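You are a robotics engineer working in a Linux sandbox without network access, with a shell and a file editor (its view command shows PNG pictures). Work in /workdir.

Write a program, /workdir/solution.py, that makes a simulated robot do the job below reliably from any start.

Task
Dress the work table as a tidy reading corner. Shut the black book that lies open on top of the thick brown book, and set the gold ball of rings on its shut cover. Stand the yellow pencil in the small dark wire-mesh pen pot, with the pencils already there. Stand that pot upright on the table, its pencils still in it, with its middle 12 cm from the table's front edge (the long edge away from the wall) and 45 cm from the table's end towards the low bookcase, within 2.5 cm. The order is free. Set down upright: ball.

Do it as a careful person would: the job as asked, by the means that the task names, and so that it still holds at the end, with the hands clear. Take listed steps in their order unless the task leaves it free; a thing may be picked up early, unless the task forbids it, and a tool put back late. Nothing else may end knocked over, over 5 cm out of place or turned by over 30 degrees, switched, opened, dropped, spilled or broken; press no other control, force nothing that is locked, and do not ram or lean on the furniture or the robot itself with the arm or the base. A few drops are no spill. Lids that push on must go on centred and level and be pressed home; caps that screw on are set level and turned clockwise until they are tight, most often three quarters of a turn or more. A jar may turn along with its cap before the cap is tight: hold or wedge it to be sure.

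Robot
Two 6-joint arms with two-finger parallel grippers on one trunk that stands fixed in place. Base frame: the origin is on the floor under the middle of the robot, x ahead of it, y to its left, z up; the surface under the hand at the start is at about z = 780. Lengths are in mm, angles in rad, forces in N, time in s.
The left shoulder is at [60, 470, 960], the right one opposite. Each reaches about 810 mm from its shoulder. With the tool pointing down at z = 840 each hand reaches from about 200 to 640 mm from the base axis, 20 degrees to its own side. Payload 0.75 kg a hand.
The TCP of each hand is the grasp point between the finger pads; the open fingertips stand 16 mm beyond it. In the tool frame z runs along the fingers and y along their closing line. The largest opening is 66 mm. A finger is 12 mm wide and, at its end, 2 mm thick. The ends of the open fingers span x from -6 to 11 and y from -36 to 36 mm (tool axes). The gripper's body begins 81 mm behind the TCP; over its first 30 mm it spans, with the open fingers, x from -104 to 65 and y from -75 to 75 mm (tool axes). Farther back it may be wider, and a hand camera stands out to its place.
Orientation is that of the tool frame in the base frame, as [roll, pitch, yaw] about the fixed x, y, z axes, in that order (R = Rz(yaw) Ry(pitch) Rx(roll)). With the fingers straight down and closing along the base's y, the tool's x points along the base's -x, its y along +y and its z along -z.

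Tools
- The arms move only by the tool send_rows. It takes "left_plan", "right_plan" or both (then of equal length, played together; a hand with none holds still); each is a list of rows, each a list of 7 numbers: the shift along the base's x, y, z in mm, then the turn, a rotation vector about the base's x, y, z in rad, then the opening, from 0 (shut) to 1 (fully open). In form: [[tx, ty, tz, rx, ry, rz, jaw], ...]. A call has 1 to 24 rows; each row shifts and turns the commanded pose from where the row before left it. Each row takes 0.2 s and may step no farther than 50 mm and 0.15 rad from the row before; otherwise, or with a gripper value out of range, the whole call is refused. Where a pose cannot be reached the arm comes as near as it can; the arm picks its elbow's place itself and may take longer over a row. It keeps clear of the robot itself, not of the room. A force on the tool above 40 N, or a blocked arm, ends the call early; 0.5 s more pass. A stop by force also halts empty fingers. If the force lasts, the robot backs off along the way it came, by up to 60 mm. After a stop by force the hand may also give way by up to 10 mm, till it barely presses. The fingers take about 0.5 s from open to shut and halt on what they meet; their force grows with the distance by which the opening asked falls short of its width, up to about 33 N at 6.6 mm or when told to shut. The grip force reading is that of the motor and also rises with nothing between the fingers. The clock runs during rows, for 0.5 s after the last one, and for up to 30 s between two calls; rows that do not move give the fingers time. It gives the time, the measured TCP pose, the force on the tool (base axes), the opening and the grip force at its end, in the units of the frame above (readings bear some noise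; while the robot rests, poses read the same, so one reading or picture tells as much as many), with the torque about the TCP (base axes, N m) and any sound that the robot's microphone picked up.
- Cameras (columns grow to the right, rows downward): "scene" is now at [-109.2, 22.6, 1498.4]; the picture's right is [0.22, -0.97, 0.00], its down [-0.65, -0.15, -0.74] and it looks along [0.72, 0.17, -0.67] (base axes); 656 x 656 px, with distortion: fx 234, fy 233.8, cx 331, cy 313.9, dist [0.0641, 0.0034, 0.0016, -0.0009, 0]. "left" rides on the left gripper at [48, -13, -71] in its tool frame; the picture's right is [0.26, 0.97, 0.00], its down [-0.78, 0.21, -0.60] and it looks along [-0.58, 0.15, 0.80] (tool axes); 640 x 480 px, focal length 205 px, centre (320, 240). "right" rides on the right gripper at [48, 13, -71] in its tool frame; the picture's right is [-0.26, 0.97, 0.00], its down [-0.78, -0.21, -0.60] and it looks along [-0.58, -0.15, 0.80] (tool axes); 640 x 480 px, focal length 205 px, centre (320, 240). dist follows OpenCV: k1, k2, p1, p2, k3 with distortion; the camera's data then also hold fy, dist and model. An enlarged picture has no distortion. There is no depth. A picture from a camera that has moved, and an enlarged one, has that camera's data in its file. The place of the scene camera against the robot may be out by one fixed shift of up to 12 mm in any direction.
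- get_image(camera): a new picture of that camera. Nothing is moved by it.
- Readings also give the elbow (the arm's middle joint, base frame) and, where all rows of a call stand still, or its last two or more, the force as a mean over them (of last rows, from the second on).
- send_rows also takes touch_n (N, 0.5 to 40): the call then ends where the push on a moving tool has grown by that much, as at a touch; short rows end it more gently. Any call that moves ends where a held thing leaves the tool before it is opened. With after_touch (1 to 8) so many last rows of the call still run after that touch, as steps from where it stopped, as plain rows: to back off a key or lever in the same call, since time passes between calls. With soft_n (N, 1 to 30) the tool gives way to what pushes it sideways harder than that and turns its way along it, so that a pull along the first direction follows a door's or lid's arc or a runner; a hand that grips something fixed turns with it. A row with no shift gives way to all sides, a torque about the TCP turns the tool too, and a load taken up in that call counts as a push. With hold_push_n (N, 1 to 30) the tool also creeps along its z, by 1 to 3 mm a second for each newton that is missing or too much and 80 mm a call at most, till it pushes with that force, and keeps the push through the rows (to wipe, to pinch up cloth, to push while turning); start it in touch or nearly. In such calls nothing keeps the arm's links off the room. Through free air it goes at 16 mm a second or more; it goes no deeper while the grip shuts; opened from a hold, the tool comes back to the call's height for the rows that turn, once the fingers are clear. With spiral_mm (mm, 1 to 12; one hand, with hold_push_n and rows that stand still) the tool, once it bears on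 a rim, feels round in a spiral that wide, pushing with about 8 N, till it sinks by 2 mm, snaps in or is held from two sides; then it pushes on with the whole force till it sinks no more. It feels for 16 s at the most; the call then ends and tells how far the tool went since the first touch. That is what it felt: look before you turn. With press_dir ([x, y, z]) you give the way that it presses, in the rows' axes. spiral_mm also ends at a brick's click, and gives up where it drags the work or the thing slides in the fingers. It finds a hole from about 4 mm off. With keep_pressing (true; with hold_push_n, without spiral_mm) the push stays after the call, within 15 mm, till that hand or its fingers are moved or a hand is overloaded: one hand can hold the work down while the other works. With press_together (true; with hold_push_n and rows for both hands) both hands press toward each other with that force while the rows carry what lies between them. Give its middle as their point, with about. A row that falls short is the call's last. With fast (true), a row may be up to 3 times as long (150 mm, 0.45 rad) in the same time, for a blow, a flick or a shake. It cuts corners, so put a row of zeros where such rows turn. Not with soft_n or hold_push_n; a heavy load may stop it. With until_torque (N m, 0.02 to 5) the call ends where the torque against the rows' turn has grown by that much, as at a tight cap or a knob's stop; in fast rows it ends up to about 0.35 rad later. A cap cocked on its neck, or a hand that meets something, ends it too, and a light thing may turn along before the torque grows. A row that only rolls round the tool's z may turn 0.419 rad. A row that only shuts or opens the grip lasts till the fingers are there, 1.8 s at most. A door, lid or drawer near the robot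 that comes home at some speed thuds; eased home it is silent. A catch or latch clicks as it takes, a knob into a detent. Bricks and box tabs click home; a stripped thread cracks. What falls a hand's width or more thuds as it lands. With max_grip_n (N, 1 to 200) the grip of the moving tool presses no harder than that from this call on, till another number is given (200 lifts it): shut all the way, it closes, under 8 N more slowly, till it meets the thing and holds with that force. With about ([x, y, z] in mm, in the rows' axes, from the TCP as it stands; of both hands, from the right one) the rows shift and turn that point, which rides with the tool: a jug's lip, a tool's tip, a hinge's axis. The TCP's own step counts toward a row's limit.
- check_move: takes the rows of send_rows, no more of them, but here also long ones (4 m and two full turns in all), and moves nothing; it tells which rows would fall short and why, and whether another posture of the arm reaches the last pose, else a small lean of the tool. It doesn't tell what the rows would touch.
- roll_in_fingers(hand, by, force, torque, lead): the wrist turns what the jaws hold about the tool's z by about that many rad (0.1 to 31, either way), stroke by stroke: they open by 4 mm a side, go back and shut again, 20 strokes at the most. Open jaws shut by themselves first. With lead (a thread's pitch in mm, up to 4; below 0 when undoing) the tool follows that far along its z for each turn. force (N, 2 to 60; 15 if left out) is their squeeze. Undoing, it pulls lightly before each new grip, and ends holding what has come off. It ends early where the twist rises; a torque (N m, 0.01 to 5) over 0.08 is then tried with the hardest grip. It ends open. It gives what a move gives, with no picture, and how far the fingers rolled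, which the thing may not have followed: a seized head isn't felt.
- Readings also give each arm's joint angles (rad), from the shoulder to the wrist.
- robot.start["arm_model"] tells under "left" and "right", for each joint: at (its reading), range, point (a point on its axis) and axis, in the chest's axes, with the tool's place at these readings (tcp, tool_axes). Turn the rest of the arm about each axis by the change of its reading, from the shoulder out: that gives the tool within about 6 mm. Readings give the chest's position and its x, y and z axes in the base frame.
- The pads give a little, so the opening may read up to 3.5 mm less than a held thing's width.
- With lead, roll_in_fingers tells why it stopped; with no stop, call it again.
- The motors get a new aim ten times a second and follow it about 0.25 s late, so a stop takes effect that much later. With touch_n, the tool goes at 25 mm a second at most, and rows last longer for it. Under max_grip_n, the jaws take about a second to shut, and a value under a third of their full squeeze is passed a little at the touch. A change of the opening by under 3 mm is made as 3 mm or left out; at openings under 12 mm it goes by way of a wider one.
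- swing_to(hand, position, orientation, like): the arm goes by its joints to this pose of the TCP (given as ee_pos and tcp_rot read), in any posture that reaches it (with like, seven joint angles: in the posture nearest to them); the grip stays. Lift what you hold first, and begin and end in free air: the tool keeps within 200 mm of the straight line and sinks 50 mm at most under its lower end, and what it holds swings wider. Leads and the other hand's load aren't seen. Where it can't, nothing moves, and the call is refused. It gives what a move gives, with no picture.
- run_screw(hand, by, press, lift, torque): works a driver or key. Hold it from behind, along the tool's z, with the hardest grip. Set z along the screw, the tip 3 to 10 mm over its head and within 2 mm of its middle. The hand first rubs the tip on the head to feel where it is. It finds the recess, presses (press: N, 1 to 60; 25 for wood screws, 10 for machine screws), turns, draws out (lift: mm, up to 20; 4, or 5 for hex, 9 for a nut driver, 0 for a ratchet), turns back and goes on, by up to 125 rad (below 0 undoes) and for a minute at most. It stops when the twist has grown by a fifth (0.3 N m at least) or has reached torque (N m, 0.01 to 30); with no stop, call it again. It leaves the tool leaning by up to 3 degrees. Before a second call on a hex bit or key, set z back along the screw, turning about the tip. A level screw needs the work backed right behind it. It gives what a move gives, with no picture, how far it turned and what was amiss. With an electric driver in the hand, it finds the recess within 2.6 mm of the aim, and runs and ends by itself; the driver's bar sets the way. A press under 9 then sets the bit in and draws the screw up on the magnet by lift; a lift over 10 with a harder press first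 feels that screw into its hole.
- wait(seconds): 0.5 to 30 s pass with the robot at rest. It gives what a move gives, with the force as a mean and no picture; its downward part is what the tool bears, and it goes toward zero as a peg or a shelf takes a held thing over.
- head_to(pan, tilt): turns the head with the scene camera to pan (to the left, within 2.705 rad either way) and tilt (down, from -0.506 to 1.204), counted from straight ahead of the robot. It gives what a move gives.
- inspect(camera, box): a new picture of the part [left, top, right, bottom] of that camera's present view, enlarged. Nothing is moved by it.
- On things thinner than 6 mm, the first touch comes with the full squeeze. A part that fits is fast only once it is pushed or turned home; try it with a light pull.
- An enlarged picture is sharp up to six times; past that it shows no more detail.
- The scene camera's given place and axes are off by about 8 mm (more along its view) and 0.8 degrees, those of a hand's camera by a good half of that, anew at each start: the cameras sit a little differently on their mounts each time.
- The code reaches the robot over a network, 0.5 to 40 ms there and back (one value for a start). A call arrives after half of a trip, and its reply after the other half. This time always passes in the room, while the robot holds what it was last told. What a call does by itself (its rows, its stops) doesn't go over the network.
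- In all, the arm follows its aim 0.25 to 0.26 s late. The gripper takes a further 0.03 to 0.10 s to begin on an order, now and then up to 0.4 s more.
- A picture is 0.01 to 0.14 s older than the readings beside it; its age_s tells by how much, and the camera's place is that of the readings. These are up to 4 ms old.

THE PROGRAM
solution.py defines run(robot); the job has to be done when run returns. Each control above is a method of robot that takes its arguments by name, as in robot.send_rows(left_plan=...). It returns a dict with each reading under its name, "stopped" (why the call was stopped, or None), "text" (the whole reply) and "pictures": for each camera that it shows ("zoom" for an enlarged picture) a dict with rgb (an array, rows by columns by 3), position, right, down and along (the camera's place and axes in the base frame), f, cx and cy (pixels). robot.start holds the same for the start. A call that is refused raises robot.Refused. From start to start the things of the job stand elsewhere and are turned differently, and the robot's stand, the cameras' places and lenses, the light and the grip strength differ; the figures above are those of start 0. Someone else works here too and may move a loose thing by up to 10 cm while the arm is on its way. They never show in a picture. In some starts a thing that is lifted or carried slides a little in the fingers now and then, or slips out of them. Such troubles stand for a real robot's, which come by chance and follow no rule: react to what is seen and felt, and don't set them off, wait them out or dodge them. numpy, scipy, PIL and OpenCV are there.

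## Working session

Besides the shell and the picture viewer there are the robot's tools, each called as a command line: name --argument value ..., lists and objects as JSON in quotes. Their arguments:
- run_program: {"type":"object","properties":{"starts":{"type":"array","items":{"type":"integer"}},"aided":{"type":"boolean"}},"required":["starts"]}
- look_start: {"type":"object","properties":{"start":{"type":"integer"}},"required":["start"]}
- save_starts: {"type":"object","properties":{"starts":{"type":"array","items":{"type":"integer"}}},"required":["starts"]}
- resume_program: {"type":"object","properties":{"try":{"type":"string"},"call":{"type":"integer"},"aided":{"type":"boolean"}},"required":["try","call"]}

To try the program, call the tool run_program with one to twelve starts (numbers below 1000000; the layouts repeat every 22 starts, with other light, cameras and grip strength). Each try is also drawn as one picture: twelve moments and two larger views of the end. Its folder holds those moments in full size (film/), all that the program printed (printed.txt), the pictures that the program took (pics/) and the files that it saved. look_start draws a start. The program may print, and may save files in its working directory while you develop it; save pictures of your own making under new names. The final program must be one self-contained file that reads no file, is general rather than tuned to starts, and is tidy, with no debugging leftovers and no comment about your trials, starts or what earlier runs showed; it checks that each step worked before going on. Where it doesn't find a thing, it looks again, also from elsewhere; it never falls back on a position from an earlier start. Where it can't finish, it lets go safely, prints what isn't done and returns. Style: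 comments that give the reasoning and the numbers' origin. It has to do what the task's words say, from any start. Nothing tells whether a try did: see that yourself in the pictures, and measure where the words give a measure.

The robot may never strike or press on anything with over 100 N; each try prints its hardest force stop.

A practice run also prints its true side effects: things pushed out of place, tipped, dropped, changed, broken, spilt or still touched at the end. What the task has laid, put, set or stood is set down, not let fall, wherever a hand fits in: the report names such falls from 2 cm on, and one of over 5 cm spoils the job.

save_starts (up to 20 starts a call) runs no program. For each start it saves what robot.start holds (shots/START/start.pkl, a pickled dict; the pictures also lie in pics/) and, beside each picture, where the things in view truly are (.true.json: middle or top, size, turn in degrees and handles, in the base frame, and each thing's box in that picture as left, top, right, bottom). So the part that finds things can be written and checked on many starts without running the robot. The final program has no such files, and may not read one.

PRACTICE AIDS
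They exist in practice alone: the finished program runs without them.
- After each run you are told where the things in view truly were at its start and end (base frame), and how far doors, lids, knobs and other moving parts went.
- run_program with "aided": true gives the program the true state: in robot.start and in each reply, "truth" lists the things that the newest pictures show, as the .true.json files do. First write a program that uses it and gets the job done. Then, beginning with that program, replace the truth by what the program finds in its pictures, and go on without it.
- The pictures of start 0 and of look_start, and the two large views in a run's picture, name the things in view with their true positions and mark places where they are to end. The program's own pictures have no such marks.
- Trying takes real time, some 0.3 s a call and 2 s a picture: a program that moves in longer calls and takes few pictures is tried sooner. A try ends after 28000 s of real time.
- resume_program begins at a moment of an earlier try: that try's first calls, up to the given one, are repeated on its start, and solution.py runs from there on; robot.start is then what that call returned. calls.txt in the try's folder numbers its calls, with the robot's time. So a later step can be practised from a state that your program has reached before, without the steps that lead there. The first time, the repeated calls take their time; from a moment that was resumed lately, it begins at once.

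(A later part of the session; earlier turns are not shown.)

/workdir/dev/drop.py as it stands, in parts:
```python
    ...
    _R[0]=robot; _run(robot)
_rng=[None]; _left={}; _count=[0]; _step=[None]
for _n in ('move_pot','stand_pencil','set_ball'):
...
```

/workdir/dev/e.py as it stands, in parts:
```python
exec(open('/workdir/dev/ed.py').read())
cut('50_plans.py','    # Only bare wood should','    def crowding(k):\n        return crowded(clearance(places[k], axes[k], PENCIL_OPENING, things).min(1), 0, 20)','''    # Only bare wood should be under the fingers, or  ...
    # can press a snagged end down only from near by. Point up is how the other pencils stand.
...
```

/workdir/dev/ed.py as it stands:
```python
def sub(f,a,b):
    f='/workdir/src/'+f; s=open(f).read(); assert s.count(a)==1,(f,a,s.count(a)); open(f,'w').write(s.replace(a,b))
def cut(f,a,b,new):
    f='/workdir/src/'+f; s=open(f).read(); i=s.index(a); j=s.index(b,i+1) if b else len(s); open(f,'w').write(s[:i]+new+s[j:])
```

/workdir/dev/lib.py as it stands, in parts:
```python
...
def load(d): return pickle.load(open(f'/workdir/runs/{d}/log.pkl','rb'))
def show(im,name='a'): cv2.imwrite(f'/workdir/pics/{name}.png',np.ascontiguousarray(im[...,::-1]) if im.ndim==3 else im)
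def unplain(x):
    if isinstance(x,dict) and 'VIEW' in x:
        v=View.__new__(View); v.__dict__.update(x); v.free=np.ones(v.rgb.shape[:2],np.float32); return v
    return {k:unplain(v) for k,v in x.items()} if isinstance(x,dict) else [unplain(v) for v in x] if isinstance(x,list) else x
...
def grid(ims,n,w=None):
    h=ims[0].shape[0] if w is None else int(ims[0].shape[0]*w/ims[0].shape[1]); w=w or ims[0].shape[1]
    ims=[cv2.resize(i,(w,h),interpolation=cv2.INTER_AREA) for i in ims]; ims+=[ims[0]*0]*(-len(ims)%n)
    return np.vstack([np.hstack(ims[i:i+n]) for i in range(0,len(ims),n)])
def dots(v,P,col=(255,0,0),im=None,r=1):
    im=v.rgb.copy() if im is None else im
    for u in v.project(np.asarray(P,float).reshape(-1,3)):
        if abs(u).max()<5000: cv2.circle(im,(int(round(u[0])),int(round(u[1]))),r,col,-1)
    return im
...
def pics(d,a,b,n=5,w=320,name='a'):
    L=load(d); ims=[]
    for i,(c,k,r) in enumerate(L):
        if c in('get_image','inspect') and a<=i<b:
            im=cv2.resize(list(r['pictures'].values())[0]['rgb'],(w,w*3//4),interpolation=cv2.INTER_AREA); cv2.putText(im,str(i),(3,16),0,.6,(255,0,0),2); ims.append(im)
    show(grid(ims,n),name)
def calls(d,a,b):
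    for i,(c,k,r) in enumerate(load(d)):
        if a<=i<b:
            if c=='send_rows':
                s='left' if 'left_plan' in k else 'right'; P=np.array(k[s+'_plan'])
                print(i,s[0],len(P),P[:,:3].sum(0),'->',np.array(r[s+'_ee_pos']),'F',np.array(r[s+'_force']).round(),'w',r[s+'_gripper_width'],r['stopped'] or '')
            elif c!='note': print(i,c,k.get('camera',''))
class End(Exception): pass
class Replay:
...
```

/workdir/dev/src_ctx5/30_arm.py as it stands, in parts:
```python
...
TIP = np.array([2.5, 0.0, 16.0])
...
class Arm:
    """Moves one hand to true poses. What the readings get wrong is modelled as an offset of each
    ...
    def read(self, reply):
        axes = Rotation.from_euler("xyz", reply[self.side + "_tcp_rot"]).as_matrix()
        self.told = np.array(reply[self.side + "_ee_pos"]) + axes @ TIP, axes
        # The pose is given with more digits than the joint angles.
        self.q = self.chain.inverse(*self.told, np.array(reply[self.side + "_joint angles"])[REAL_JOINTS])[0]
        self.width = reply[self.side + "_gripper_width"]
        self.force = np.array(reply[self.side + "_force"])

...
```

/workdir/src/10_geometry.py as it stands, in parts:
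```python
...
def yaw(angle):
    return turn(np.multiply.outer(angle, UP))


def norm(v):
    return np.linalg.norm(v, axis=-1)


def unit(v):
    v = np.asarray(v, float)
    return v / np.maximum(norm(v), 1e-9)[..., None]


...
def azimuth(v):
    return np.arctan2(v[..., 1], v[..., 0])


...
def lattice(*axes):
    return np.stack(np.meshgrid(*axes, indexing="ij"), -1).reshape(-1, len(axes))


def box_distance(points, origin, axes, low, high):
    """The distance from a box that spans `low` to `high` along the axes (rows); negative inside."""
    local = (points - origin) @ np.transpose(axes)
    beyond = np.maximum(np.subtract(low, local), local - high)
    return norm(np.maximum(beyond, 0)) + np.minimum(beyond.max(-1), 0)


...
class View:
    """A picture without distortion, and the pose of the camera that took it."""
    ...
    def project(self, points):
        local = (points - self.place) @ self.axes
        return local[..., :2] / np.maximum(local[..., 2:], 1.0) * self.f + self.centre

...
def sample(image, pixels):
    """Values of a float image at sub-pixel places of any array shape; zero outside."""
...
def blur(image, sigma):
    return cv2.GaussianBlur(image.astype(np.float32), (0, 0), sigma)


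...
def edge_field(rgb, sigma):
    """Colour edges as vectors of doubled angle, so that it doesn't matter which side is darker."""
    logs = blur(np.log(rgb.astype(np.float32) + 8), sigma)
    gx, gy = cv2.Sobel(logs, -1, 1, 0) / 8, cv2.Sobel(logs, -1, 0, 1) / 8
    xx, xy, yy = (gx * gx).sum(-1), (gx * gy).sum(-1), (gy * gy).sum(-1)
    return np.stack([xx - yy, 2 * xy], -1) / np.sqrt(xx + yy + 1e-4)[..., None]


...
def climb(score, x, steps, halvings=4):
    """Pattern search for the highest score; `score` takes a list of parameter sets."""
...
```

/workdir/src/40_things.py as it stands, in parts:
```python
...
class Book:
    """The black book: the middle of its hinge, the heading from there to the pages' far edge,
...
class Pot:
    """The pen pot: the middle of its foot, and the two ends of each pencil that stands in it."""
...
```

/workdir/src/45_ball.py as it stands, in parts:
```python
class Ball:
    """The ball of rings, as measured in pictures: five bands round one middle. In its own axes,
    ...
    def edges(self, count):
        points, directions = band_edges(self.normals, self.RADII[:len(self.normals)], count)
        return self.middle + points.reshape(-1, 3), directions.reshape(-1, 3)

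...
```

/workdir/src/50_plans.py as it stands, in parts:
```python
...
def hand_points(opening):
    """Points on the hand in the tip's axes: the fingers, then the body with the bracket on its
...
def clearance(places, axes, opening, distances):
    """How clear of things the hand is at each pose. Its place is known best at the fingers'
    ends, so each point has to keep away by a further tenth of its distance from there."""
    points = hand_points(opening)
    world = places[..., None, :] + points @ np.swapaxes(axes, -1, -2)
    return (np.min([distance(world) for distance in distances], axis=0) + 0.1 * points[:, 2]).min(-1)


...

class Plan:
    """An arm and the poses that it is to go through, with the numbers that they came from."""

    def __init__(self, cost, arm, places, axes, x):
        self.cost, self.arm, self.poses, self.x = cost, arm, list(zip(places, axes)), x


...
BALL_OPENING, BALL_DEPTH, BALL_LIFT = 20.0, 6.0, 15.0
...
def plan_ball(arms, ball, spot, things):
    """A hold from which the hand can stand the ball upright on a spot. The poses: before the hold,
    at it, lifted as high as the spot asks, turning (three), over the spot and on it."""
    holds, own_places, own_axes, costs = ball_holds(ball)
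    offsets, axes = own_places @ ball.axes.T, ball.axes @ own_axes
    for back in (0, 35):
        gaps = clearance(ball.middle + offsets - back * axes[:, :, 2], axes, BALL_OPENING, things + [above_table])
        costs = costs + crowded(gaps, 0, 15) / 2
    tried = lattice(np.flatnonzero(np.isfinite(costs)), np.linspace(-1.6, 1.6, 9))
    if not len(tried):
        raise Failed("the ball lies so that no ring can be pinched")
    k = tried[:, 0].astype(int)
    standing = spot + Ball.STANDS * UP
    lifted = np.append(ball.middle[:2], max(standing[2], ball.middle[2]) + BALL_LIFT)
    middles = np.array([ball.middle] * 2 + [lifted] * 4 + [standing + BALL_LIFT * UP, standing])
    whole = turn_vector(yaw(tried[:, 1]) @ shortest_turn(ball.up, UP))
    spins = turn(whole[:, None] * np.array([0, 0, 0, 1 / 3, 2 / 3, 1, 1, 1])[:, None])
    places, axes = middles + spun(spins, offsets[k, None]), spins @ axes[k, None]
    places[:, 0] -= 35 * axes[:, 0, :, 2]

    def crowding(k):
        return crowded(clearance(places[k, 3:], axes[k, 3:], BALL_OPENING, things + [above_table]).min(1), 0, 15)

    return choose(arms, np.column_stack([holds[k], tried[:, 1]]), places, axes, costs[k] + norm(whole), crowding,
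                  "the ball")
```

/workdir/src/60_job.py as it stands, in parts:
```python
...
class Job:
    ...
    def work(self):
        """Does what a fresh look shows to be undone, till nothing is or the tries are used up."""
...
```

run_program --starts '[110,112,113]'

```text
start 110: the program ran to its end; ended at 482 s after 347 calls; force stops 0; side effects: none; picture: runs/026_start110/film.png
truly, at the start (base frame, mm): pencil middle [575.0, 253.0, 784.0], turned -160.0 degrees; pen pot middle [580.0, 100.0, 829.0], turned -90.0 degrees; cover of marsh and meadowsweet middle [400.0, -101.0, 859.0], turned to 163.7 degrees (shut 0.0, open 185.0); ring ball ornament middle [319.0, -166.0, 828.0], turned -157.0 degrees; book middle [529.0, -101.0, 825.0], turned -90.0 degrees; work table top top [666.0, -50.0, 780.0], turned -90.0 degrees; middle swivel ring middle [319.0, -166.0, 828.0], turned to -0.0 degrees (shut 0.0, open 360.0); inner swivel ring middle [319.0, -166.0, 828.0], turned to -0.0 degrees (shut 0.0, open 360.0); outer swivel ring middle [319.0, -166.0, 828.0], turned to -0.0 degrees (shut 0.0, open 360.0); pages of marsh and meadowsweet middle [527.0, -101.0, 833.0], turned to -0.0 degrees (shut 0.0, open 180.0); pencil middle [570.0, 84.0, 857.0], turned -91.0 degrees; cover of the far side of the moor middle [524.0, -100.0, 819.0], turned to -0.0 degrees (shut 0.0, open 185.0); pencil middle [583.0, 83.0, 856.0], turned -99.0 degrees; pages of the far side of the moor middle [518.0, -100.0, 809.0], turned to -0.0 degrees (shut 0.0, open 180.0); book middle [520.0, -100.0, 790.0], turned -90.0 degrees
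truly, at the end (base frame, mm): pencil middle [360.0, 215.0, 857.0], turned 85.0 degrees; pen pot middle [369.0, 198.0, 829.0], turned -93.0 degrees; cover of marsh and meadowsweet middle [534.0, -97.0, 837.0], turned to -0.0 degrees (shut 0.0, open 185.0); ring ball ornament middle [532.0, -96.0, 887.0], turned -158.0 degrees; book middle [531.0, -97.0, 825.0], turned -91.0 degrees; work table top top [666.0, -50.0, 780.0], turned -90.0 degrees; spray bottle trigger middle [593.0, -709.0, 1005.0], turned to -0.0 degrees (shut 0.0, open 20.0); pencil middle [365.0, 182.0, 856.0], turned -95.0 degrees; pencil middle [373.0, 182.0, 856.0], turned -96.0 degrees; spray bottle middle [580.0, -675.0, 915.0], turned 110.0 degrees; sponge middle [570.0, -525.0, 796.0]
truly, parts that move: cover of marsh and meadowsweet turns from 0 (shut) to 185 (open) degrees: 163.7 at the start, -0 to 163.7 on the way, -0 at the end; middle swivel ring turns from 0 (shut) to 360 (open) degrees: -0 at the start, -0 to -0 on the way, -0 at the end; inner swivel ring turns from 0 (shut) to 360 (open) degrees: -0 at the start, -0 to -0 on the way, -0 at the end; outer swivel ring turns from 0 (shut) to 360 (open) degrees: -0 at the start, -0 to -0 on the way, -0 at the end; pages of marsh and meadowsweet turns from 0 (shut) to 180 (open) degrees: -0 at the start, -0 to -0 on the way, -0 at the end; cover of the far side of the moor turns from 0 (shut) to 185 (open) degrees: -0 at the start, -0 to -0 on the way, -0 at the end; pages of the far side of the moor turns from 0 (shut) to 180 (open) degrees: -0 at the start, -0 to -0 on the way, -0 at the end; spray bottle trigger turns from 0 (shut) to 20 (open) degrees: -0 at the start, -0 to -0 on the way, -0 at the end
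TEST DROP move_pot 21 [514.7 191.6 883.5]
Trying to stand the pot in its place: stopped: the held thing left the tool.
TEST DROP stand_pencil 16 [574.  241.3 895.8]
Trying to stand the yellow pencil in the pot: stopped: the held thing left the tool.
TEST DROP set_ball 6 [ 350.3 -182.5  877.6]
Trying to set the ball on the book: stopped: the held thing left the tool.
The reading corner is dressed.

start 112: the program ran to its end; ended at 762 s after 373 calls; force stops 0; side effects: none; picture: runs/026_start112/film.png
truly, at the start (base frame, mm): pencil middle [538.0, 144.0, 784.0], turned -43.0 degrees; pen pot middle [530.0, 0.0, 829.0], turned -90.0 degrees; cover of marsh and meadowsweet middle [346.0, -201.0, 841.0], turned to 179.0 degrees (shut 0.0, open 185.0); ring ball ornament middle [274.0, -204.0, 810.0], turned 98.0 degrees; book middle [479.0, -201.0, 825.0], turned -90.0 degrees; work table top top [616.0, -150.0, 780.0], turned -90.0 degrees; outer swivel ring middle [274.0, -204.0, 810.0], turned to 64.8 degrees (shut 0.0, open 360.0); inner swivel ring middle [274.0, -204.0, 810.0], turned to -10.3 degrees (shut 0.0, open 360.0); middle swivel ring middle [274.0, -204.0, 810.0], turned to 28.2 degrees (shut 0.0, open 360.0); pages of marsh and meadowsweet middle [477.0, -201.0, 833.0], turned to -0.0 degrees (shut 0.0, open 180.0); cover of the far side of the moor middle [474.0, -200.0, 819.0], turned to -0.0 degrees (shut 0.0, open 185.0); pages of the far side of the moor middle [468.0, -200.0, 809.0], turned to -0.0 degrees (shut 0.0, open 180.0); pencil middle [520.0, -16.0, 857.0], turned -91.0 degrees; book middle [470.0, -200.0, 790.0], turned -90.0 degrees; pencil middle [533.0, -17.0, 856.0], turned -99.0 degrees;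 loan card middle [530.0, -410.0, 781.0], turned -96.0 degrees
truly, at the end (base frame, mm): pencil middle [319.0, 113.0, 855.0], turned -85.0 degrees; pen pot middle [325.0, 98.0, 829.0], turned -88.0 degrees; cover of marsh and meadowsweet middle [483.0, -199.0, 837.0], turned to -0.0 degrees (shut 0.0, open 185.0); ring ball ornament middle [247.0, -260.0, 809.0], turned 117.0 degrees; book middle [480.0, -199.0, 825.0], turned -91.0 degrees; work table top top [616.0, -150.0, 780.0], turned -90.0 degrees; outer swivel ring middle [247.0, -260.0, 809.0], turned to 90.7 degrees (shut 0.0, open 360.0); inner swivel ring middle [247.0, -260.0, 809.0], turned to -34.2 degrees (shut 0.0, open 360.0); middle swivel ring middle [247.0, -260.0, 809.0], turned to 54.2 degrees (shut 0.0, open 360.0); sponge middle [520.0, -625.0, 796.0]; loan card middle [530.0, -410.0, 781.0], turned -96.0 degrees; rubber stamp middle [605.0, -515.0, 819.0], turned -78.0 degrees; spray bottle middle [530.0, -775.0, 915.0], turned 110.0 degrees; pages of marsh and meadowsweet middle [478.0, -199.0, 833.0], turned to -0.0 degrees (shut 0.0, open 180.0)
truly, parts that move: cover of marsh and meadowsweet turns from 0 (shut) to 185 (open) degrees: 179 at the start, -0 to 179 on the way, -0 at the end; outer swivel ring turns from 0 (shut) to 360 (open) degrees: 64.8 at the start, 64.8 to 90.7 on the way, 90.7 at the end; inner swivel ring turns from 0 (shut) to 360 (open) degrees: -10.3 at the start, -34.3 to -10.3 on the way, -34.2 at the end; middle swivel ring turns from 0 (shut) to 360 (open) degrees: 28.2 at the start, 28.2 to 54.2 on the way, 54.2 at the end; pages of marsh and meadowsweet turns from 0 (shut) to 180 (open) degrees: -0 at the start, -0 to -0 on the way, -0 at the end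; cover of the far side of the moor turns from 0 (shut) to 185 (open) degrees: -0 at the start, -0 to -0 on the way, -0 at the end; pages of the far side of the moor turns from 0 (shut) to 180 (open) degrees: -0 at the start, -0 to -0 on the way, -0 at the end; spray bottle trigger turns from 0 (shut) to 20 (open) degrees: -0 at the start, -0 to -0 on the way, -0 at the end
TEST DROP move_pot 19 [491.   54.2 877. ]
Trying to stand the pot in its place: stopped: the held thing left the tool.
TEST DROP stand_pencil 23 [502.7 164.2 965.3]
Trying to stand the yellow pencil in the pot: stopped: the held thing left the tool.
TEST DROP set_ball 12 [ 253.1 -237.9  896.6]
Trying to set the ball on the book: stopped: the held thing left the tool.
Trying to set the ball on the book: the ball's rings can't be made out.
Trying to set the ball on the book: the ball's rings can't be made out.
Trying to set the ball on the book: the ball's rings can't be made out.
Trying to set the ball on the book: the ball's rings can't be made out.
Trying to set the ball on the book: the ball's rings can't be made out.
Not done: set the ball on the book.

start 113: the program ran to its end; ended at 709 s after 444 calls; force stops 0; side effects: none; picture: runs/026_start113/film.png
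truly, at the start (base frame, mm): pencil middle [565.0, 171.0, 784.0], turned 30.0 degrees; pen pot middle [530.0, 50.0, 829.0], turned -90.0 degrees; cover of marsh and meadowsweet middle [611.0, -151.0, 834.0], turned to 185.0 degrees (shut 0.0, open 185.0); ring ball ornament middle [316.0, -203.0, 828.0], turned -52.0 degrees; book middle [478.0, -146.0, 825.0], turned 88.0 degrees; inner swivel ring middle [316.0, -203.0, 828.0], turned to -0.0 degrees (shut 0.0, open 360.0); outer swivel ring middle [316.0, -203.0, 828.0], turned to -0.0 degrees (shut 0.0, open 360.0); middle swivel ring middle [316.0, -203.0, 828.0], turned to -0.0 degrees (shut 0.0, open 360.0); pages of marsh and meadowsweet middle [480.0, -146.0, 833.0], turned to -0.0 degrees (shut 0.0, open 180.0); cover of the far side of the moor middle [474.0, -150.0, 819.0], turned to -0.0 degrees (shut 0.0, open 185.0); pages of the far side of the moor middle [468.0, -150.0, 809.0], turned to -0.0 degrees (shut 0.0, open 180.0); book middle [470.0, -150.0, 790.0], turned -90.0 degrees; pencil middle [520.0, 34.0, 857.0], turned -91.0 degrees; pencil middle [533.0, 33.0, 856.0], turned -99.0 degrees; loan card middle [530.0, -360.0, 781.0], turned -96.0 degrees
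truly, at the end (base frame, mm): pencil middle [302.0, 132.0, 861.0], turned 60.0 degrees; pen pot middle [322.0, 147.0, 829.0], turned -95.0 degrees; cover of marsh and meadowsweet middle [474.0, -142.0, 837.0], turned to -0.0 degrees (shut 0.0, open 185.0); ring ball ornament middle [245.0, -245.0, 824.0], turned -84.0 degrees; book middle [478.0, -142.0, 825.0], turned 89.0 degrees; work table top top [616.0, -100.0, 780.0], turned -90.0 degrees; sponge middle [520.0, -575.0, 796.0]; spray bottle middle [530.0, -725.0, 915.0], turned 110.0 degrees; inner swivel ring middle [245.0, -245.0, 824.0], turned to -0.3 degrees (shut 0.0, open 360.0); outer swivel ring middle [245.0, -245.0, 824.0], turned to -0.7 degrees (shut 0.0, open 360.0); middle swivel ring middle [245.0, -245.0, 824.0], turned to -0.9 degrees (shut 0.0, open 360.0); loan card middle [530.0, -360.0, 781.0], turned -96.0 degrees; rubber stamp middle [605.0, -465.0, 819.0], turned -78.0 degrees; pencil middle [330.0, 132.0, 856.0], turned -86.0 degrees; pencil middle [318.0, 131.0, 856.0], turned -91.0 degrees
truly, parts that move: cover of marsh and meadowsweet turns from 0 (shut) to 185 (open) degrees: 185 at the start, -0 to 185 on the way, -0 at the end; inner swivel ring turns from 0 (shut) to 360 (open) degrees: -0 at the start, -0.3 to -0 on the way, -0.3 at the end; outer swivel ring turns from 0 (shut) to 360 (open) degrees: -0 at the start, -0.7 to -0 on the way, -0.7 at the end; middle swivel ring turns from 0 (shut) to 360 (open) degrees: -0 at the start, -0.9 to -0 on the way, -0.9 at the end; pages of marsh and meadowsweet turns from 0 (shut) to 180 (open) degrees: -0 at the start, -0 to -0 on the way, -0 at the end; cover of the far side of the moor turns from 0 (shut) to 185 (open) degrees: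 -0 at the start, -0 to -0 on the way, -0 at the end; pages of the far side of the moor turns from 0 (shut) to 180 (open) degrees: -0 at the start, -0 to -0 on the way, -0 at the end; embosser lever turns from 0 (shut) to 34 (open) degrees: -0 at the start, -0 to -0 on the way, -0 at the end
TEST DROP move_pot 13 [486.  108.2 876.3]
Trying to stand the pot in its place: stopped: the held thing left the tool.
TEST DROP stand_pencil 9 [506.7 164.8 818. ]
Trying to stand the yellow pencil in the pot: stopped: the held thing left the tool.
TEST DROP set_ball 15 [ 317.7 -192.9  931. ]
Trying to set the ball on the book: stopped: the held thing left the tool.
Trying to set the ball on the book: the fingers shut on nothing.
Trying to set the ball on the book: the fingers shut on nothing.
Trying to set the ball on the book: the ball is not where it should be.
Trying to set the ball on the book: the fingers shut on nothing.
Trying to set the ball on the book: the fingers shut on nothing.
Not done: set the ball on the book.
```

```bash
cd /workdir && for s in 112 113; do echo == $s; sed -n '/DROP set_ball/,$p' runs/026_start$s/dev.txt | grep -v -E "standing_pencil" | sed -E 's/survey pot.*ball/survey ball/' | cut -c1-110 | head -42; done; python - <<'E'
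exec(open('/workdir/dev/lib.py').read())
for s in (112,113):
    L=load(f'026_start{s}'); print(s,[(i,k['camera'][0]) for i,(c,k,r) in enumerate(L) if c=='inspect' and i>255 and i<345 and (k['camera']!='scene' or k['box'][2]-k['box'][0]<60)])
E
```

```text
== 112
240 DROP set_ball
253 survey ball [ 222.  -250.   828.5]
259 find_ball 2 [ 225.2 -251.2  820.5] tilt 66.6 share 0.31
259 find_ball 2 [ 240.  -262.6  819.8] tilt 61.0 share 0.36
263 find_ball 3 [ 222.2 -251.8  829.5] tilt 79.5 share 0.28
263 find_ball 3 [ 237.2 -260.9  826.9] tilt 115.6 share 0.32
267 find_ball 4 [ 220.9 -251.   831.6] tilt 85.1 share 0.29
267 find_ball 4 [ 237.3 -261.7  825.2] tilt 94.8 share 0.34
278 survey ball [ 224.  -248.   828.5]
284 find_ball 2 [ 227.3 -249.8  819.8] tilt 88.5 share 0.39
284 find_ball 2 [ 236.3 -258.2  818.5] tilt 102.4 share 0.39
288 find_ball 3 [ 225.2 -250.1  824.8] tilt 83.9 share 0.28
288 find_ball 3 [ 239.4 -260.7  807.1] tilt 102.2 share 0.39
292 find_ball 4 [ 224.8 -249.6  827.3] tilt 116.5 share 0.31
292 find_ball 4 [ 240.2 -261.4  808.2] tilt 100.9 share 0.38
302 survey ball [ 225.  -249.   828.5]
308 find_ball 2 [ 228.  -249.2  822. ] tilt 77.6 share 0.36
308 find_ball 2 [ 238.9 -259.6  812.5] tilt 81.7 share 0.42
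312 find_ball 3 [ 225.3 -250.1  826.8] tilt 76.1 share 0.31
312 find_ball 3 [ 240.  -260.4  807.7] tilt 100.7 share 0.39
316 find_ball 4 [ 226.1 -249.5  825.4] tilt 100.6 share 0.31
316 find_ball 4 [ 239.1 -260.6  811.5] tilt 88.1 share 0.38
326 survey ball [ 224.  -249.   828.5]
332 find_ball 2 [ 225.6 -249.1  824.9] tilt 88.1 share 0.34
332 find_ball 2 [ 238.8 -258.5  813.5] tilt 103.0 share 0.40
336 find_ball 3 [ 223.9 -250.1  829.8] tilt 52.8 share 0.30
336 find_ball 3 [ 238.7 -261.5  817. ] tilt 77.8 share 0.40
340 find_ball 4 [ 224.7 -250.2  831.1] tilt 124.3 share 0.29
340 find_ball 4 [ 238.6 -260.8  814.5] tilt 81.1 share 0.39
350 survey ball [ 224.  -249.   828.5]
356 find_ball 2 [ 224.2 -248.5  821.9] tilt 66.5 share 0.34
356 find_ball 2 [ 240.5 -260.3  808.6] tilt 102.0 share 0.39
360 find_ball 3 [ 224.6 -250.9  827.9] tilt 106.4 share 0.29
360 find_ball 3 [ 238.7 -262.8  817.8] tilt 113.0 share 0.34
364 find_ball 4 [ 223.9 -250.2  828.5] tilt 58.4 share 0.28
364 find_ball 4 [ 237.8 -260.   815.9] tilt 112.5 share 0.44
374 survey ball [ 224.  -249.   828.5]
== 113
254 DROP set_ball
268 survey ball [ 225.  -237.   828.5]
274 find_ball 2 [ 226.2 -237.6  827.3] tilt 92.6 share 0.52
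274 find_ball 2 [ 227.4 -238.2  829. ] tilt 92.7 share 0.77
274 plan_ball right [1.0, 4.71, 0.0, -1.0, 0.0] 5.3
282 sight only 24
283 refit_ball [ 2.1  3.2 -1.4] [-0.7 -0.   0.2]
285 settle short [  1.  -46.3 -32.6]
286 refit_ball [ 0.  -0.   0.1] [ 0.   0.1 -0. ]
288 settle short [  0.5 -44.6 -31.4]
291 settle short [  0.3 -44.4 -45.4]
292 grip FAILED the fingers shut on nothing
304 survey ball [ 225.  -237.   828.5]
310 find_ball 2 [ 226.2 -237.6  827.1] tilt 92.5 share 0.53
310 find_ball 2 [ 227.5 -237.9  829.2] tilt 92.6 share 0.77
310 plan_ball right [1.0, 4.71, 0.0, 1.0, -1.6] 5.8
320 refit_ball [-2.  -2.4 -1.6] [ 0.3 -0.2  0.2]
323 settle short [  3.1 155.5 -59.2]
324 refit_ball [ 0.2  0.2 -0.2] [-0.   0.1  0. ]
328 settle short [  3.2 155.  -58.8]
332 settle short [  3.6 154.9 -73. ]
333 grip FAILED the fingers shut on nothing
345 survey ball [ 225.  -237.   828.5]
351 find_ball 2 [ 226.4 -237.   827.4] tilt 54.4 share 0.55
351 find_ball 2 [ 222.1 -236.9  841.3] tilt 92.4 share 0.52
355 find_ball 3 [ 225.8 -237.7  826.2] tilt 92.6 share 0.59
355 find_ball 3 [ 227.4 -239.   827.7] tilt 92.6 share 0.75
355 plan_ball right [0.0, 4.71, 0.8, -1.0, 1.6] 6.5
362 sight FAILED the right hand can't find itself over the table
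363 refit_ball FAILED the ball is not where it should be
374 survey ball [ 225.  -237.   828.5]
380 find_ball 2 [ 227.6 -237.6  827.4] tilt 55.1 share 0.55
380 find_ball 2 [ 226.7 -238.7  828.3] tilt 92.6 share 0.75
380 plan_ball right [1.0, 4.71, 0.0, -1.0, 0.0] 6.4
388 sight only 20
389 refit_ball [ 2.2  2.7 -0.9] [-0.8 -0.1 -0.2]
391 settle short [ -0.5 -46.5 -32.7]
392 refit_ball [ 0.4  0.1 -0.1] [-0. -0.  0.]
394 settle short [ -2.  -46.  -32.1]
397 settle short [ -2.1 -45.7 -46.1]
398 grip FAILED the fingers shut on nothing
410 survey ball [ 225.  -237.   828.5]
112 [(258, 'r'), (262, 'r'), (266, 'r'), (278, 's'), (283, 'r'), (287, 'r'), (291, 'r'), (302, 's'), (307, 'r'), (311, 'r'), (315, 'r'), (326, 's'), (331, 'r'), (335, 'r'), (339, 'r')]
113 [(273, 'r'), (282, 'r'), (285, 'r'), (309, 'r'), (319, 'r'), (323, 'r')]
```

```bash
cd /workdir && python - <<'E'
exec(open('/workdir/dev/lib.py').read())
ims=[]
for s,idx in ((112,(257,258,262,278)),(113,(272,273,281,282))):
    L=load(f'026_start{s}')
    for i in idx:
        im=cv2.resize(list(L[i][2]['pictures'].values())[0]['rgb'],(320,260),interpolation=cv2.INTER_AREA); cv2.putText(im,str(i),(3,16),0,.6,(255,0,0),2); ims.append(im)
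show(grid(ims,4))
calls('026_start113',274,293)
E
```

```text
274 r 3 [0. 0. 0.] -> [ 224.  -252.2  994.2] F [5. 7. 2.] w 20.5 
275 r 24 [-39.8 -44.2  30.2] -> [ 183.4 -295.5 1029.2] F [-3. 12. -0.] w 20.5 
276 r 2 [-7.4  7.7  7.7] -> [ 176.3 -288.8 1036.7] F [-4. 11. -0.] w 20.5 
277 r 2 [0. 0. 0.] -> [ 176.1 -288.8 1036.6] F [-2. 12. -0.] w 20.5 
278 get_image right
279 r 11 [  -7.2   14.1 -184.2] -> [ 172.6 -279.4  904.6] F [ 2. -1.  9.] w 20.5 
280 r 2 [0. 0. 0.] -> [ 172.6 -279.3  904.4] F [ 1. -1.  8.] w 20.5 
281 get_image right
282 inspect right
283 r 8 [ 16.5  11.3 -57.3] -> [ 172.5 -279.3  904.3] F [ 1. -1.  8.] w 20.5 
284 r 7 [ 19.5  -7.4 -73.5] -> [ 172.4 -279.2  904.2] F [ 2. -1.  8.] w 20.5 
285 inspect right
286 r 22 [ 16.1  12.  -57.6] -> [ 172.7 -278.3  902.1] F [ 0. -4.  8.] w 20.5 
287 r 7 [ 19.2  -6.5 -70.3] -> [ 172.7 -278.2  902.1] F [ 0. -4.  8.] w 20.5 
288 r 24 [ 27.1  16.6 -57.1] -> [ 172.6 -278.1  902. ] F [-1. -4.  8.] w 20.5 
289 r 1 [ 1.2  0.6 -2.5] -> [ 172.6 -278.   901.9] F [-1. -3.  7.] w 20.5 
290 r 8 [ 30.2  -8.4 -83.1] -> [ 172.6 -278.   901.9] F [-0. -3.  7.] w 20.5 
291 r 3 [0. 0. 0.] -> [ 172.7 -277.9  901.8] F [-1. -4.  6.] w 0.0 
292 r 2 [0. 0. 0.] -> [ 172.6 -277.8  901.8] F [-0. -3.  5.] w 0.0 
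```

View /workdir/pics/a.png

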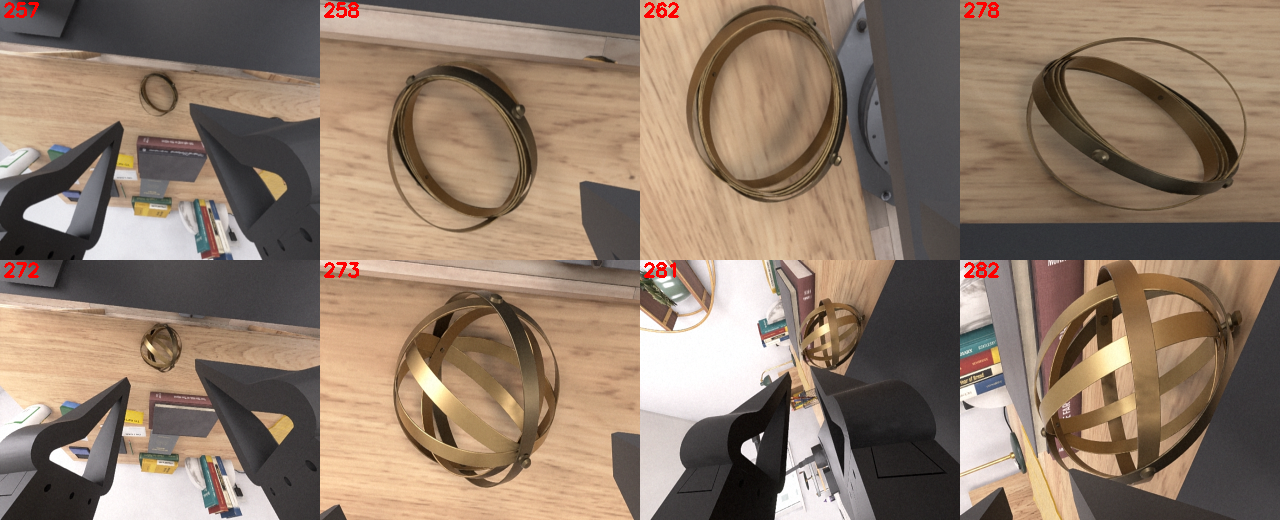

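```bash
cd /workdir && python - <<'E'
exec(open('/workdir/dev/lib.py').read())
L=load('026_start113')
for i in (283,290,322,331,390):
    r=L[i][2]
    if 'right_ee_pos' not in r: continue
    ax=Rotation.from_euler('xyz',r['right_tcp_rot']).as_matrix(); p=np.array(r['right_ee_pos'])+ax@TIP
    P=p+hand_points(20)@ax.T
    print(i,p,'z',ax[:,2]*100,'x',ax[:,0]*100,[ (x,round(P[P[:,0]<x][:,2].min())) for x in (60,100,130,160,190) if (P[:,0]<x).any()])
# deck edge from the head and from the hand
def edge(v,cols,lo,hi):
    g=blur(v.rgb.mean(-1),1.5); out=[]
    for c in cols:
        d=np.diff(g[lo:hi,c]); out.append([c,lo+abs(d).argmax()+.5])
    return np.array(out)
ims=[]
v=View(L[8][2]['pictures']['zoom']) if L[8][0]=='inspect' else None
for i in (10,272,278): 
    v=View(list(L[i][2]['pictures'].values())[0]); im=v.rgb.copy()
    for z,col in ((800,(255,0,0)),(850,(0,255,0)),(900,(0,0,255))):
        for x in (100,150,200): dots(v,[[x,y,z] for y in range(-500,300,10+(x-100)//5)],col,im)
    ims.append(cv2.resize(im,(640,480))); print(i,v.place)
show(grid(ims,2))
E
```

```text
283 [ 187.5 -274.4  900.9] z [ 86.7  44.7 -21.9] x [ 46.6 -88.4   4. ] [(60, 854), (100, 848), (130, 848), (160, 848), (190, 848)]
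290 [ 187.6 -273.   898.5] z [ 86.6  45.  -21.9] x [ 46.9 -88.2   4.2] [(60, 851), (100, 845), (130, 845), (160, 845), (190, 845)]
322 [ 192.6 -280.7 1011.9] z [ 89.3  39.4 -21.6] x [-41.8  90.5  -7.9] [(60, 963), (100, 957), (130, 957), (160, 957), (190, 957)]
331 [ 192.2 -280.4 1011.6] z [ 89.3  39.6 -21.4] x [-42.1  90.3  -8.4] [(60, 962), (100, 956), (130, 956), (160, 956), (190, 956)]
390 [ 186.5 -272.4  901. ] z [ 87.   45.  -20.3] x [ 46.7 -88.3   4.5] [(60, 851), (100, 846), (130, 846), (160, 846), (190, 846)]
10 [-115.4    0.1 1485.2]
272 [ 175.5 -253.7 1064.9]
278 [ 132.7 -363.5 1043.1]
```

View /workdir/pics/a.png

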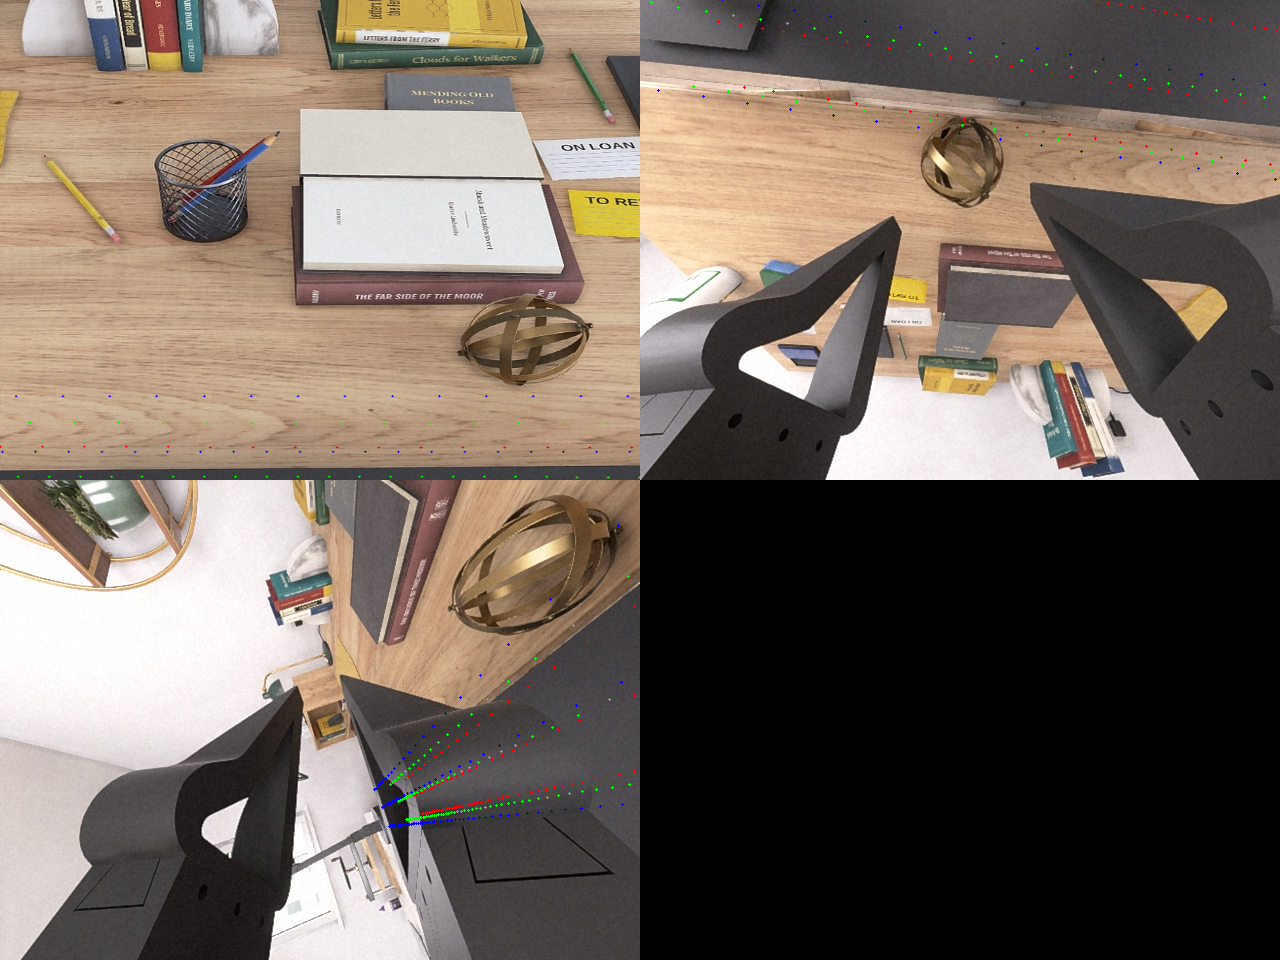

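```bash
cd /workdir && cat > dev/q3.py <<'E'
exec(open('/workdir/dev/lib.py').read())
import copy
def _say(*a): pass
src=open('/workdir/dev/drop.py').read(); exec(src[src.index('_rng=[None]'):])
out={}
s=int(sys.argv[1])
rec=[]
_fb=find_ball
def find_ball(views,middle):
    r=_fb(views,middle)
    if 'set_ball' not in _left and _rng[0] is not None:
        rec.append(dict(views=list(views),middle=middle,res=(r[0].middle,r[0].axes,r[0].swivels,r[2]),book=job.book.x,pot=(job.pot.foot,job.pot.pencils),err=[a.error for a in job.arms]))
        if len(rec)>=(6 if s==112 else 2): raise End('done')
    return r
r=Replay(f'026_start{s}'); job=Job(r)
try: job.work()
except End as e: print('end',e)
def plain(x): return dict(x.__dict__,VIEW=1) if isinstance(x,View) else {k:plain(v) for k,v in x.items()} if isinstance(x,dict) else [plain(v) for v in x] if isinstance(x,(list,tuple)) else x
pickle.dump(plain(rec),open(f'/workdir/dev/drop{s}.pkl','wb')); print(len(rec))
E
(python dev/q3.py 112 & python dev/q3.py 113; wait) 2>&1 | tail -20
```

```text
TEST DROP move_pot 13 [486.  108.2 876.3]
Trying to stand the pot in its place: stopped: the held thing left the tool.
TEST DROP stand_pencil 9 [506.7 164.8 818. ]
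Trying to stand the yellow pencil in the pot: stopped: the held thing left the tool.
TEST DROP set_ball 15 [ 317.7 -192.9  931. ]
Trying to set the ball on the book: stopped: the held thing left the tool.
end done
2
TEST DROP move_pot 19 [491.   54.2 877. ]
Trying to stand the pot in its place: stopped: the held thing left the tool.
TEST DROP stand_pencil 23 [502.7 164.2 965.3]
Trying to stand the yellow pencil in the pot: stopped: the held thing left the tool.
TEST DROP set_ball 12 [ 253.1 -237.9  896.6]
Trying to set the ball on the book: stopped: the held thing left the tool.
end done
6
```

```bash
cd /workdir && python - <<'E'
exec(open('/workdir/dev/ed.py').read())
sub('50_plans.py','''class Plan:
''','''def off_robot(points):
    """The distance from where the arms won't go: within 30 of the deck that they stand on, which
    ends at x = 178 and z = 800, and within 100 of their own upright axes."""
    deck = box_distance(points, 0, np.eye(3), [-500, -700, 0], [178, 700, 800]) - 30
    return np.minimum(deck, np.hypot(points[..., 0] - 60, abs(points[..., 1]) - 470) - 100)


class Plan:
''')
sub('50_plans.py','''    offsets, axes = own_places @ ball.axes.T, ball.axes @ own_axes
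    for back in (0, 35):
        gaps = clearance(ball.middle + offsets - back * axes[:, :, 2], axes, BALL_OPENING, things + [above_table])
''','''    offsets, axes = own_places @ ball.axes.T, ball.axes @ own_axes
    things = things + [above_table, off_robot]
    for back in (0, 35):
        gaps = clearance(ball.middle + offsets - back * axes[:, :, 2], axes, BALL_OPENING, things)
''')
sub('50_plans.py','''BALL_OPENING, things + [above_table]).min(1), 0, 15)''','''BALL_OPENING, things).min(1), 0, 15)''')
E
cat > dev/q4.py <<'E'
exec(open('/workdir/dev/lib.py').read())
R=unplain(pickle.load(open('/workdir/dev/drop113.pkl','rb')))[-1]
r=Replay('026_start113'); arms=[Arm(r,'left'),Arm(r,'right')]
book=Book(R['book']); pot=Pot(*R['pot']); b0=Ball(*R['res'][:3]); print(b0.middle,b0.up*100,np.degrees(b0.swivels))
def tr(b):
    try:
        p=plan_ball(arms,b,book.middle,[book.distance,pot.distance]); return f'{p.arm.side[0]}{p.cost:.0f}/{np.degrees(np.arccos(-p.poses[1][1][2,2])):.0f}/{np.degrees(np.arccos(-p.poses[-1][1][2,2])):.0f}'
    except Failed as e: return '--'
t=time.time(); print(tr(b0),time.time()-t)
for xy in ((227,-238),(280,-200),(320,-320),(300,0),(260,-400)):
    print(xy,[tr(Ball(np.array([*xy,829.]),yaw(a-azimuth(b0.up))@b0.axes,b0.swivels)) for a in np.arange(8)*np.pi/4])
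E
python dev/q4.py
```

```text
[ 227.5 -238.2  828.8] [-99.5  -8.9  -4.6] [ 83.3 116.8  23.4]
r8/44/64 0.31336450576782227
(227, -238) ['r7/44/64', 'r7/44/64', 'r7/54/50', 'r8/44/64', 'r8/44/64', 'r8/44/64', 'r5/75/29', 'r6/54/50']
(280, -200) ['r7/44/64', 'r8/40/72', 'r8/36/83', 'r8/54/49', 'r8/44/64', 'r8/44/64', 'r5/75/29', 'r6/54/50']
(320, -320) ['r6/54/50', 'r8/39/76', 'r8/36/83', 'r6/54/50', 'r8/44/64', 'r6/75/35', 'r5/75/29', 'r6/54/50']
(300, 0) ['r7/44/64', 'r8/35/87', '--', '--', '--', 'l8/44/64', 'r8/39/76', 'r8/44/64']
(260, -400) ['r6/54/50', 'r6/75/35', 'r7/54/50', 'r7/54/49', 'r9/40/72', '--', 'r5/75/29', 'r6/75/29']
```

```bash
cd /workdir && cat > dev/q4.py <<'E'
exec(open('/workdir/dev/lib.py').read())
R=unplain(pickle.load(open('/workdir/dev/drop112.pkl','rb')))
views=R[-1]['views']; m0=R[0]['middle']; print(m0,R[-1]['middle'],len(views))
def sym_score(view,middle):
    scale=view.f/((middle-view.place)@view.axes[:,2])
    f=edge_field(view.rgb,max(0.5*scale,1)); f/=norm(f)[...,None]+0.05; f=blur(f,2.0*scale)
    off=lattice(np.arange(-50,51,2.5),np.arange(0,51,2.5)); off=off[(norm(off)<50)&(norm(off)>25)]*scale
    def score(ms):
        p=view.project(ms)[:,None]
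        return (sample(f,p+off)*sample(f,p-off)).sum(-1).mean(1)
    return score
S=[sym_score(v,m0) for v in views]
ray=unit(m0-views[0].place)
for n in (2,3,4):
    T=m0+lattice(*[np.arange(-28,29,4.)]*2,np.arange(-24,9,4.))
    t=time.time(); sc=lambda ms:sum(s(ms) for s in S[:n])
    m,v=climb(sc,T[sc(T).argmax()],[2,2,2],2); print(n,m,v,time.time()-t)
    b,sh,share=find_ball(views[:n],m); print('   ',b.middle,np.degrees(b.tilt),np.degrees(b.swivels),share)
ims=[dots(v,b.edges(60)[0]+s_,(255,0,0),dots(v,[m],(0,255,0),r=4)) for v,s_ in zip(views,sh)]
show(grid([cv2.resize(i,(560,460)) for i in ims],2))
E
python dev/q4.py
```

```text
[ 222.  -250.   828.5] [ 234.8 -262.   833. ] 4
2 [ 238.  -261.   809.5] 0.14502594 0.09770035743713379
    [ 237.6 -260.5  809.7] 64.77519753290173 [ 58.4 116.8  16.8] 0.40836408364083643
3 [ 238.5 -262.   807. ] 0.25742772 0.14997386932373047
    [ 237.9 -261.5  809.8] 98.59036987223716 [4.9 3.7 7. ] 0.5579584775086506
4 [ 238. -262.  807.] 0.36830607 0.21138405799865723
    [ 238.  -261.4  809.4] 98.46633228263123 [4.8 3.7 6.8] 0.5718015665796344
```

View /workdir/pics/a.png

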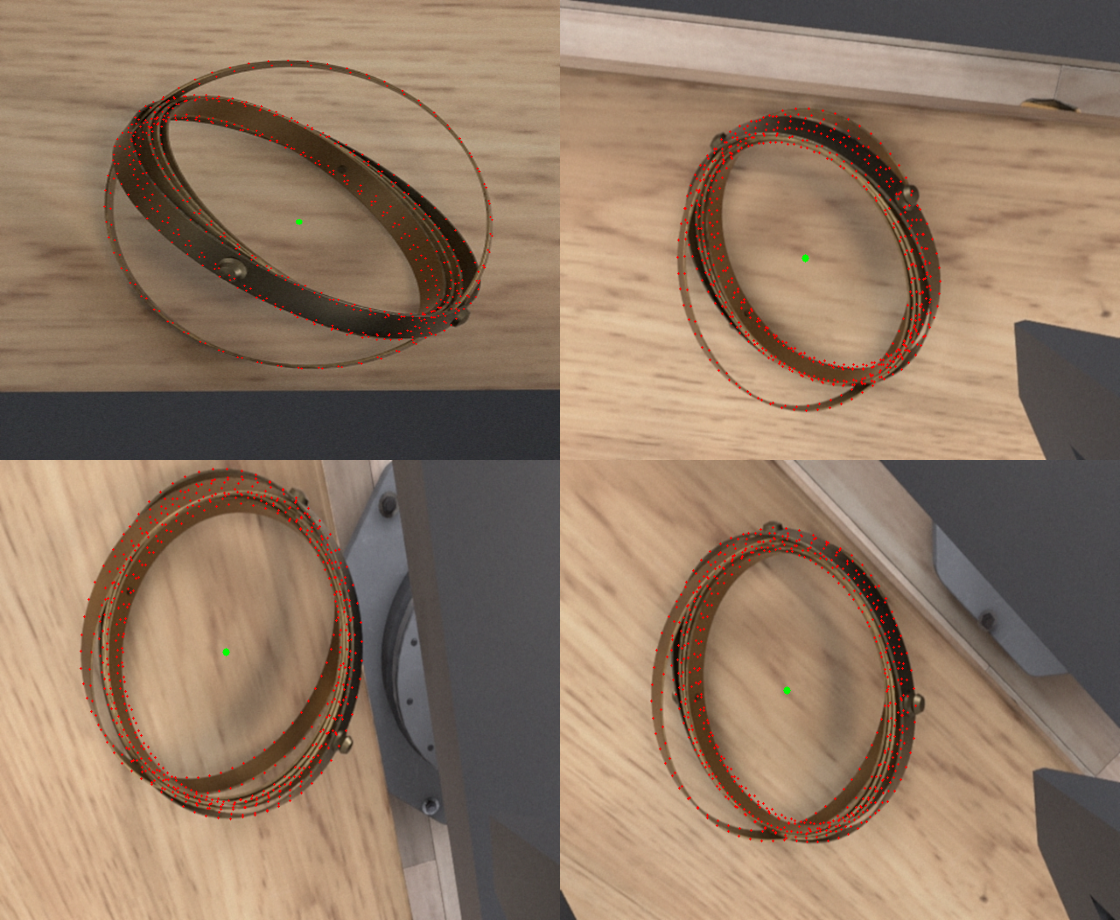

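```bash
cd /workdir && cat > dev/q3.py <<'E'
exec(open('/workdir/dev/lib.py').read())
_fb=find_ball; _la=Job.look_at_ball
def plain(x): return dict({k:v for k,v in x.__dict__.items() if k!='free'},VIEW=1) if isinstance(x,View) else {k:plain(v) for k,v in x.items()} if isinstance(x,dict) else [plain(v) for v in x] if isinstance(x,(list,tuple)) else x
def find_ball(views,middle):
    r=_fb(views,middle)
    if r[2]>0.68: rec.append(dict(views=list(views),spot=job.ball_middle,res=(r[0].middle,r[0].axes,r[0].swivels,r[2])))
    return r
for d in sys.argv[1:]:
    rec=[]; job=Job(Replay(d))
    try: job.work()
    except End as e: print('end',e)
    pickle.dump(plain(rec),open(f'/workdir/dev/look_{d}.pkl','wb')); print(d,len(rec),flush=True)
E
(OMP_NUM_THREADS=1 python dev/q3.py 023_start110 023_start112 023_start113 023_start119 025_start122 > /tmp/a.txt 2>&1 & OMP_NUM_THREADS=1 python dev/q3.py 025_start124 025_start126 025_start129 025_start137 025_start159 > /tmp/b.txt 2>&1; wait); cat /tmp/a.txt /tmp/b.txt; python - <<'E'
import pickle
d=pickle.load(open('/workdir/dev/looks.pkl','rb')); print(type(d),len(d)); x=d[0] if isinstance(d,list) else list(d.items())[0]; print(type(x),[type(v) for v in x] if not isinstance(x,dict) else x.keys())
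E
```

```text
023_start110 2
end 175 send_rows
023_start112 1
023_start113 2
023_start119 2
025_start122 2
025_start124 2
025_start126 2
025_start129 2
end 182 send_rows
025_start137 1
end 186 send_rows
025_start159 1
<class 'list'> 12
<class 'tuple'> [<class 'str'>, <class 'list'>, <class 'numpy.ndarray'>, <class 'tuple'>]
```

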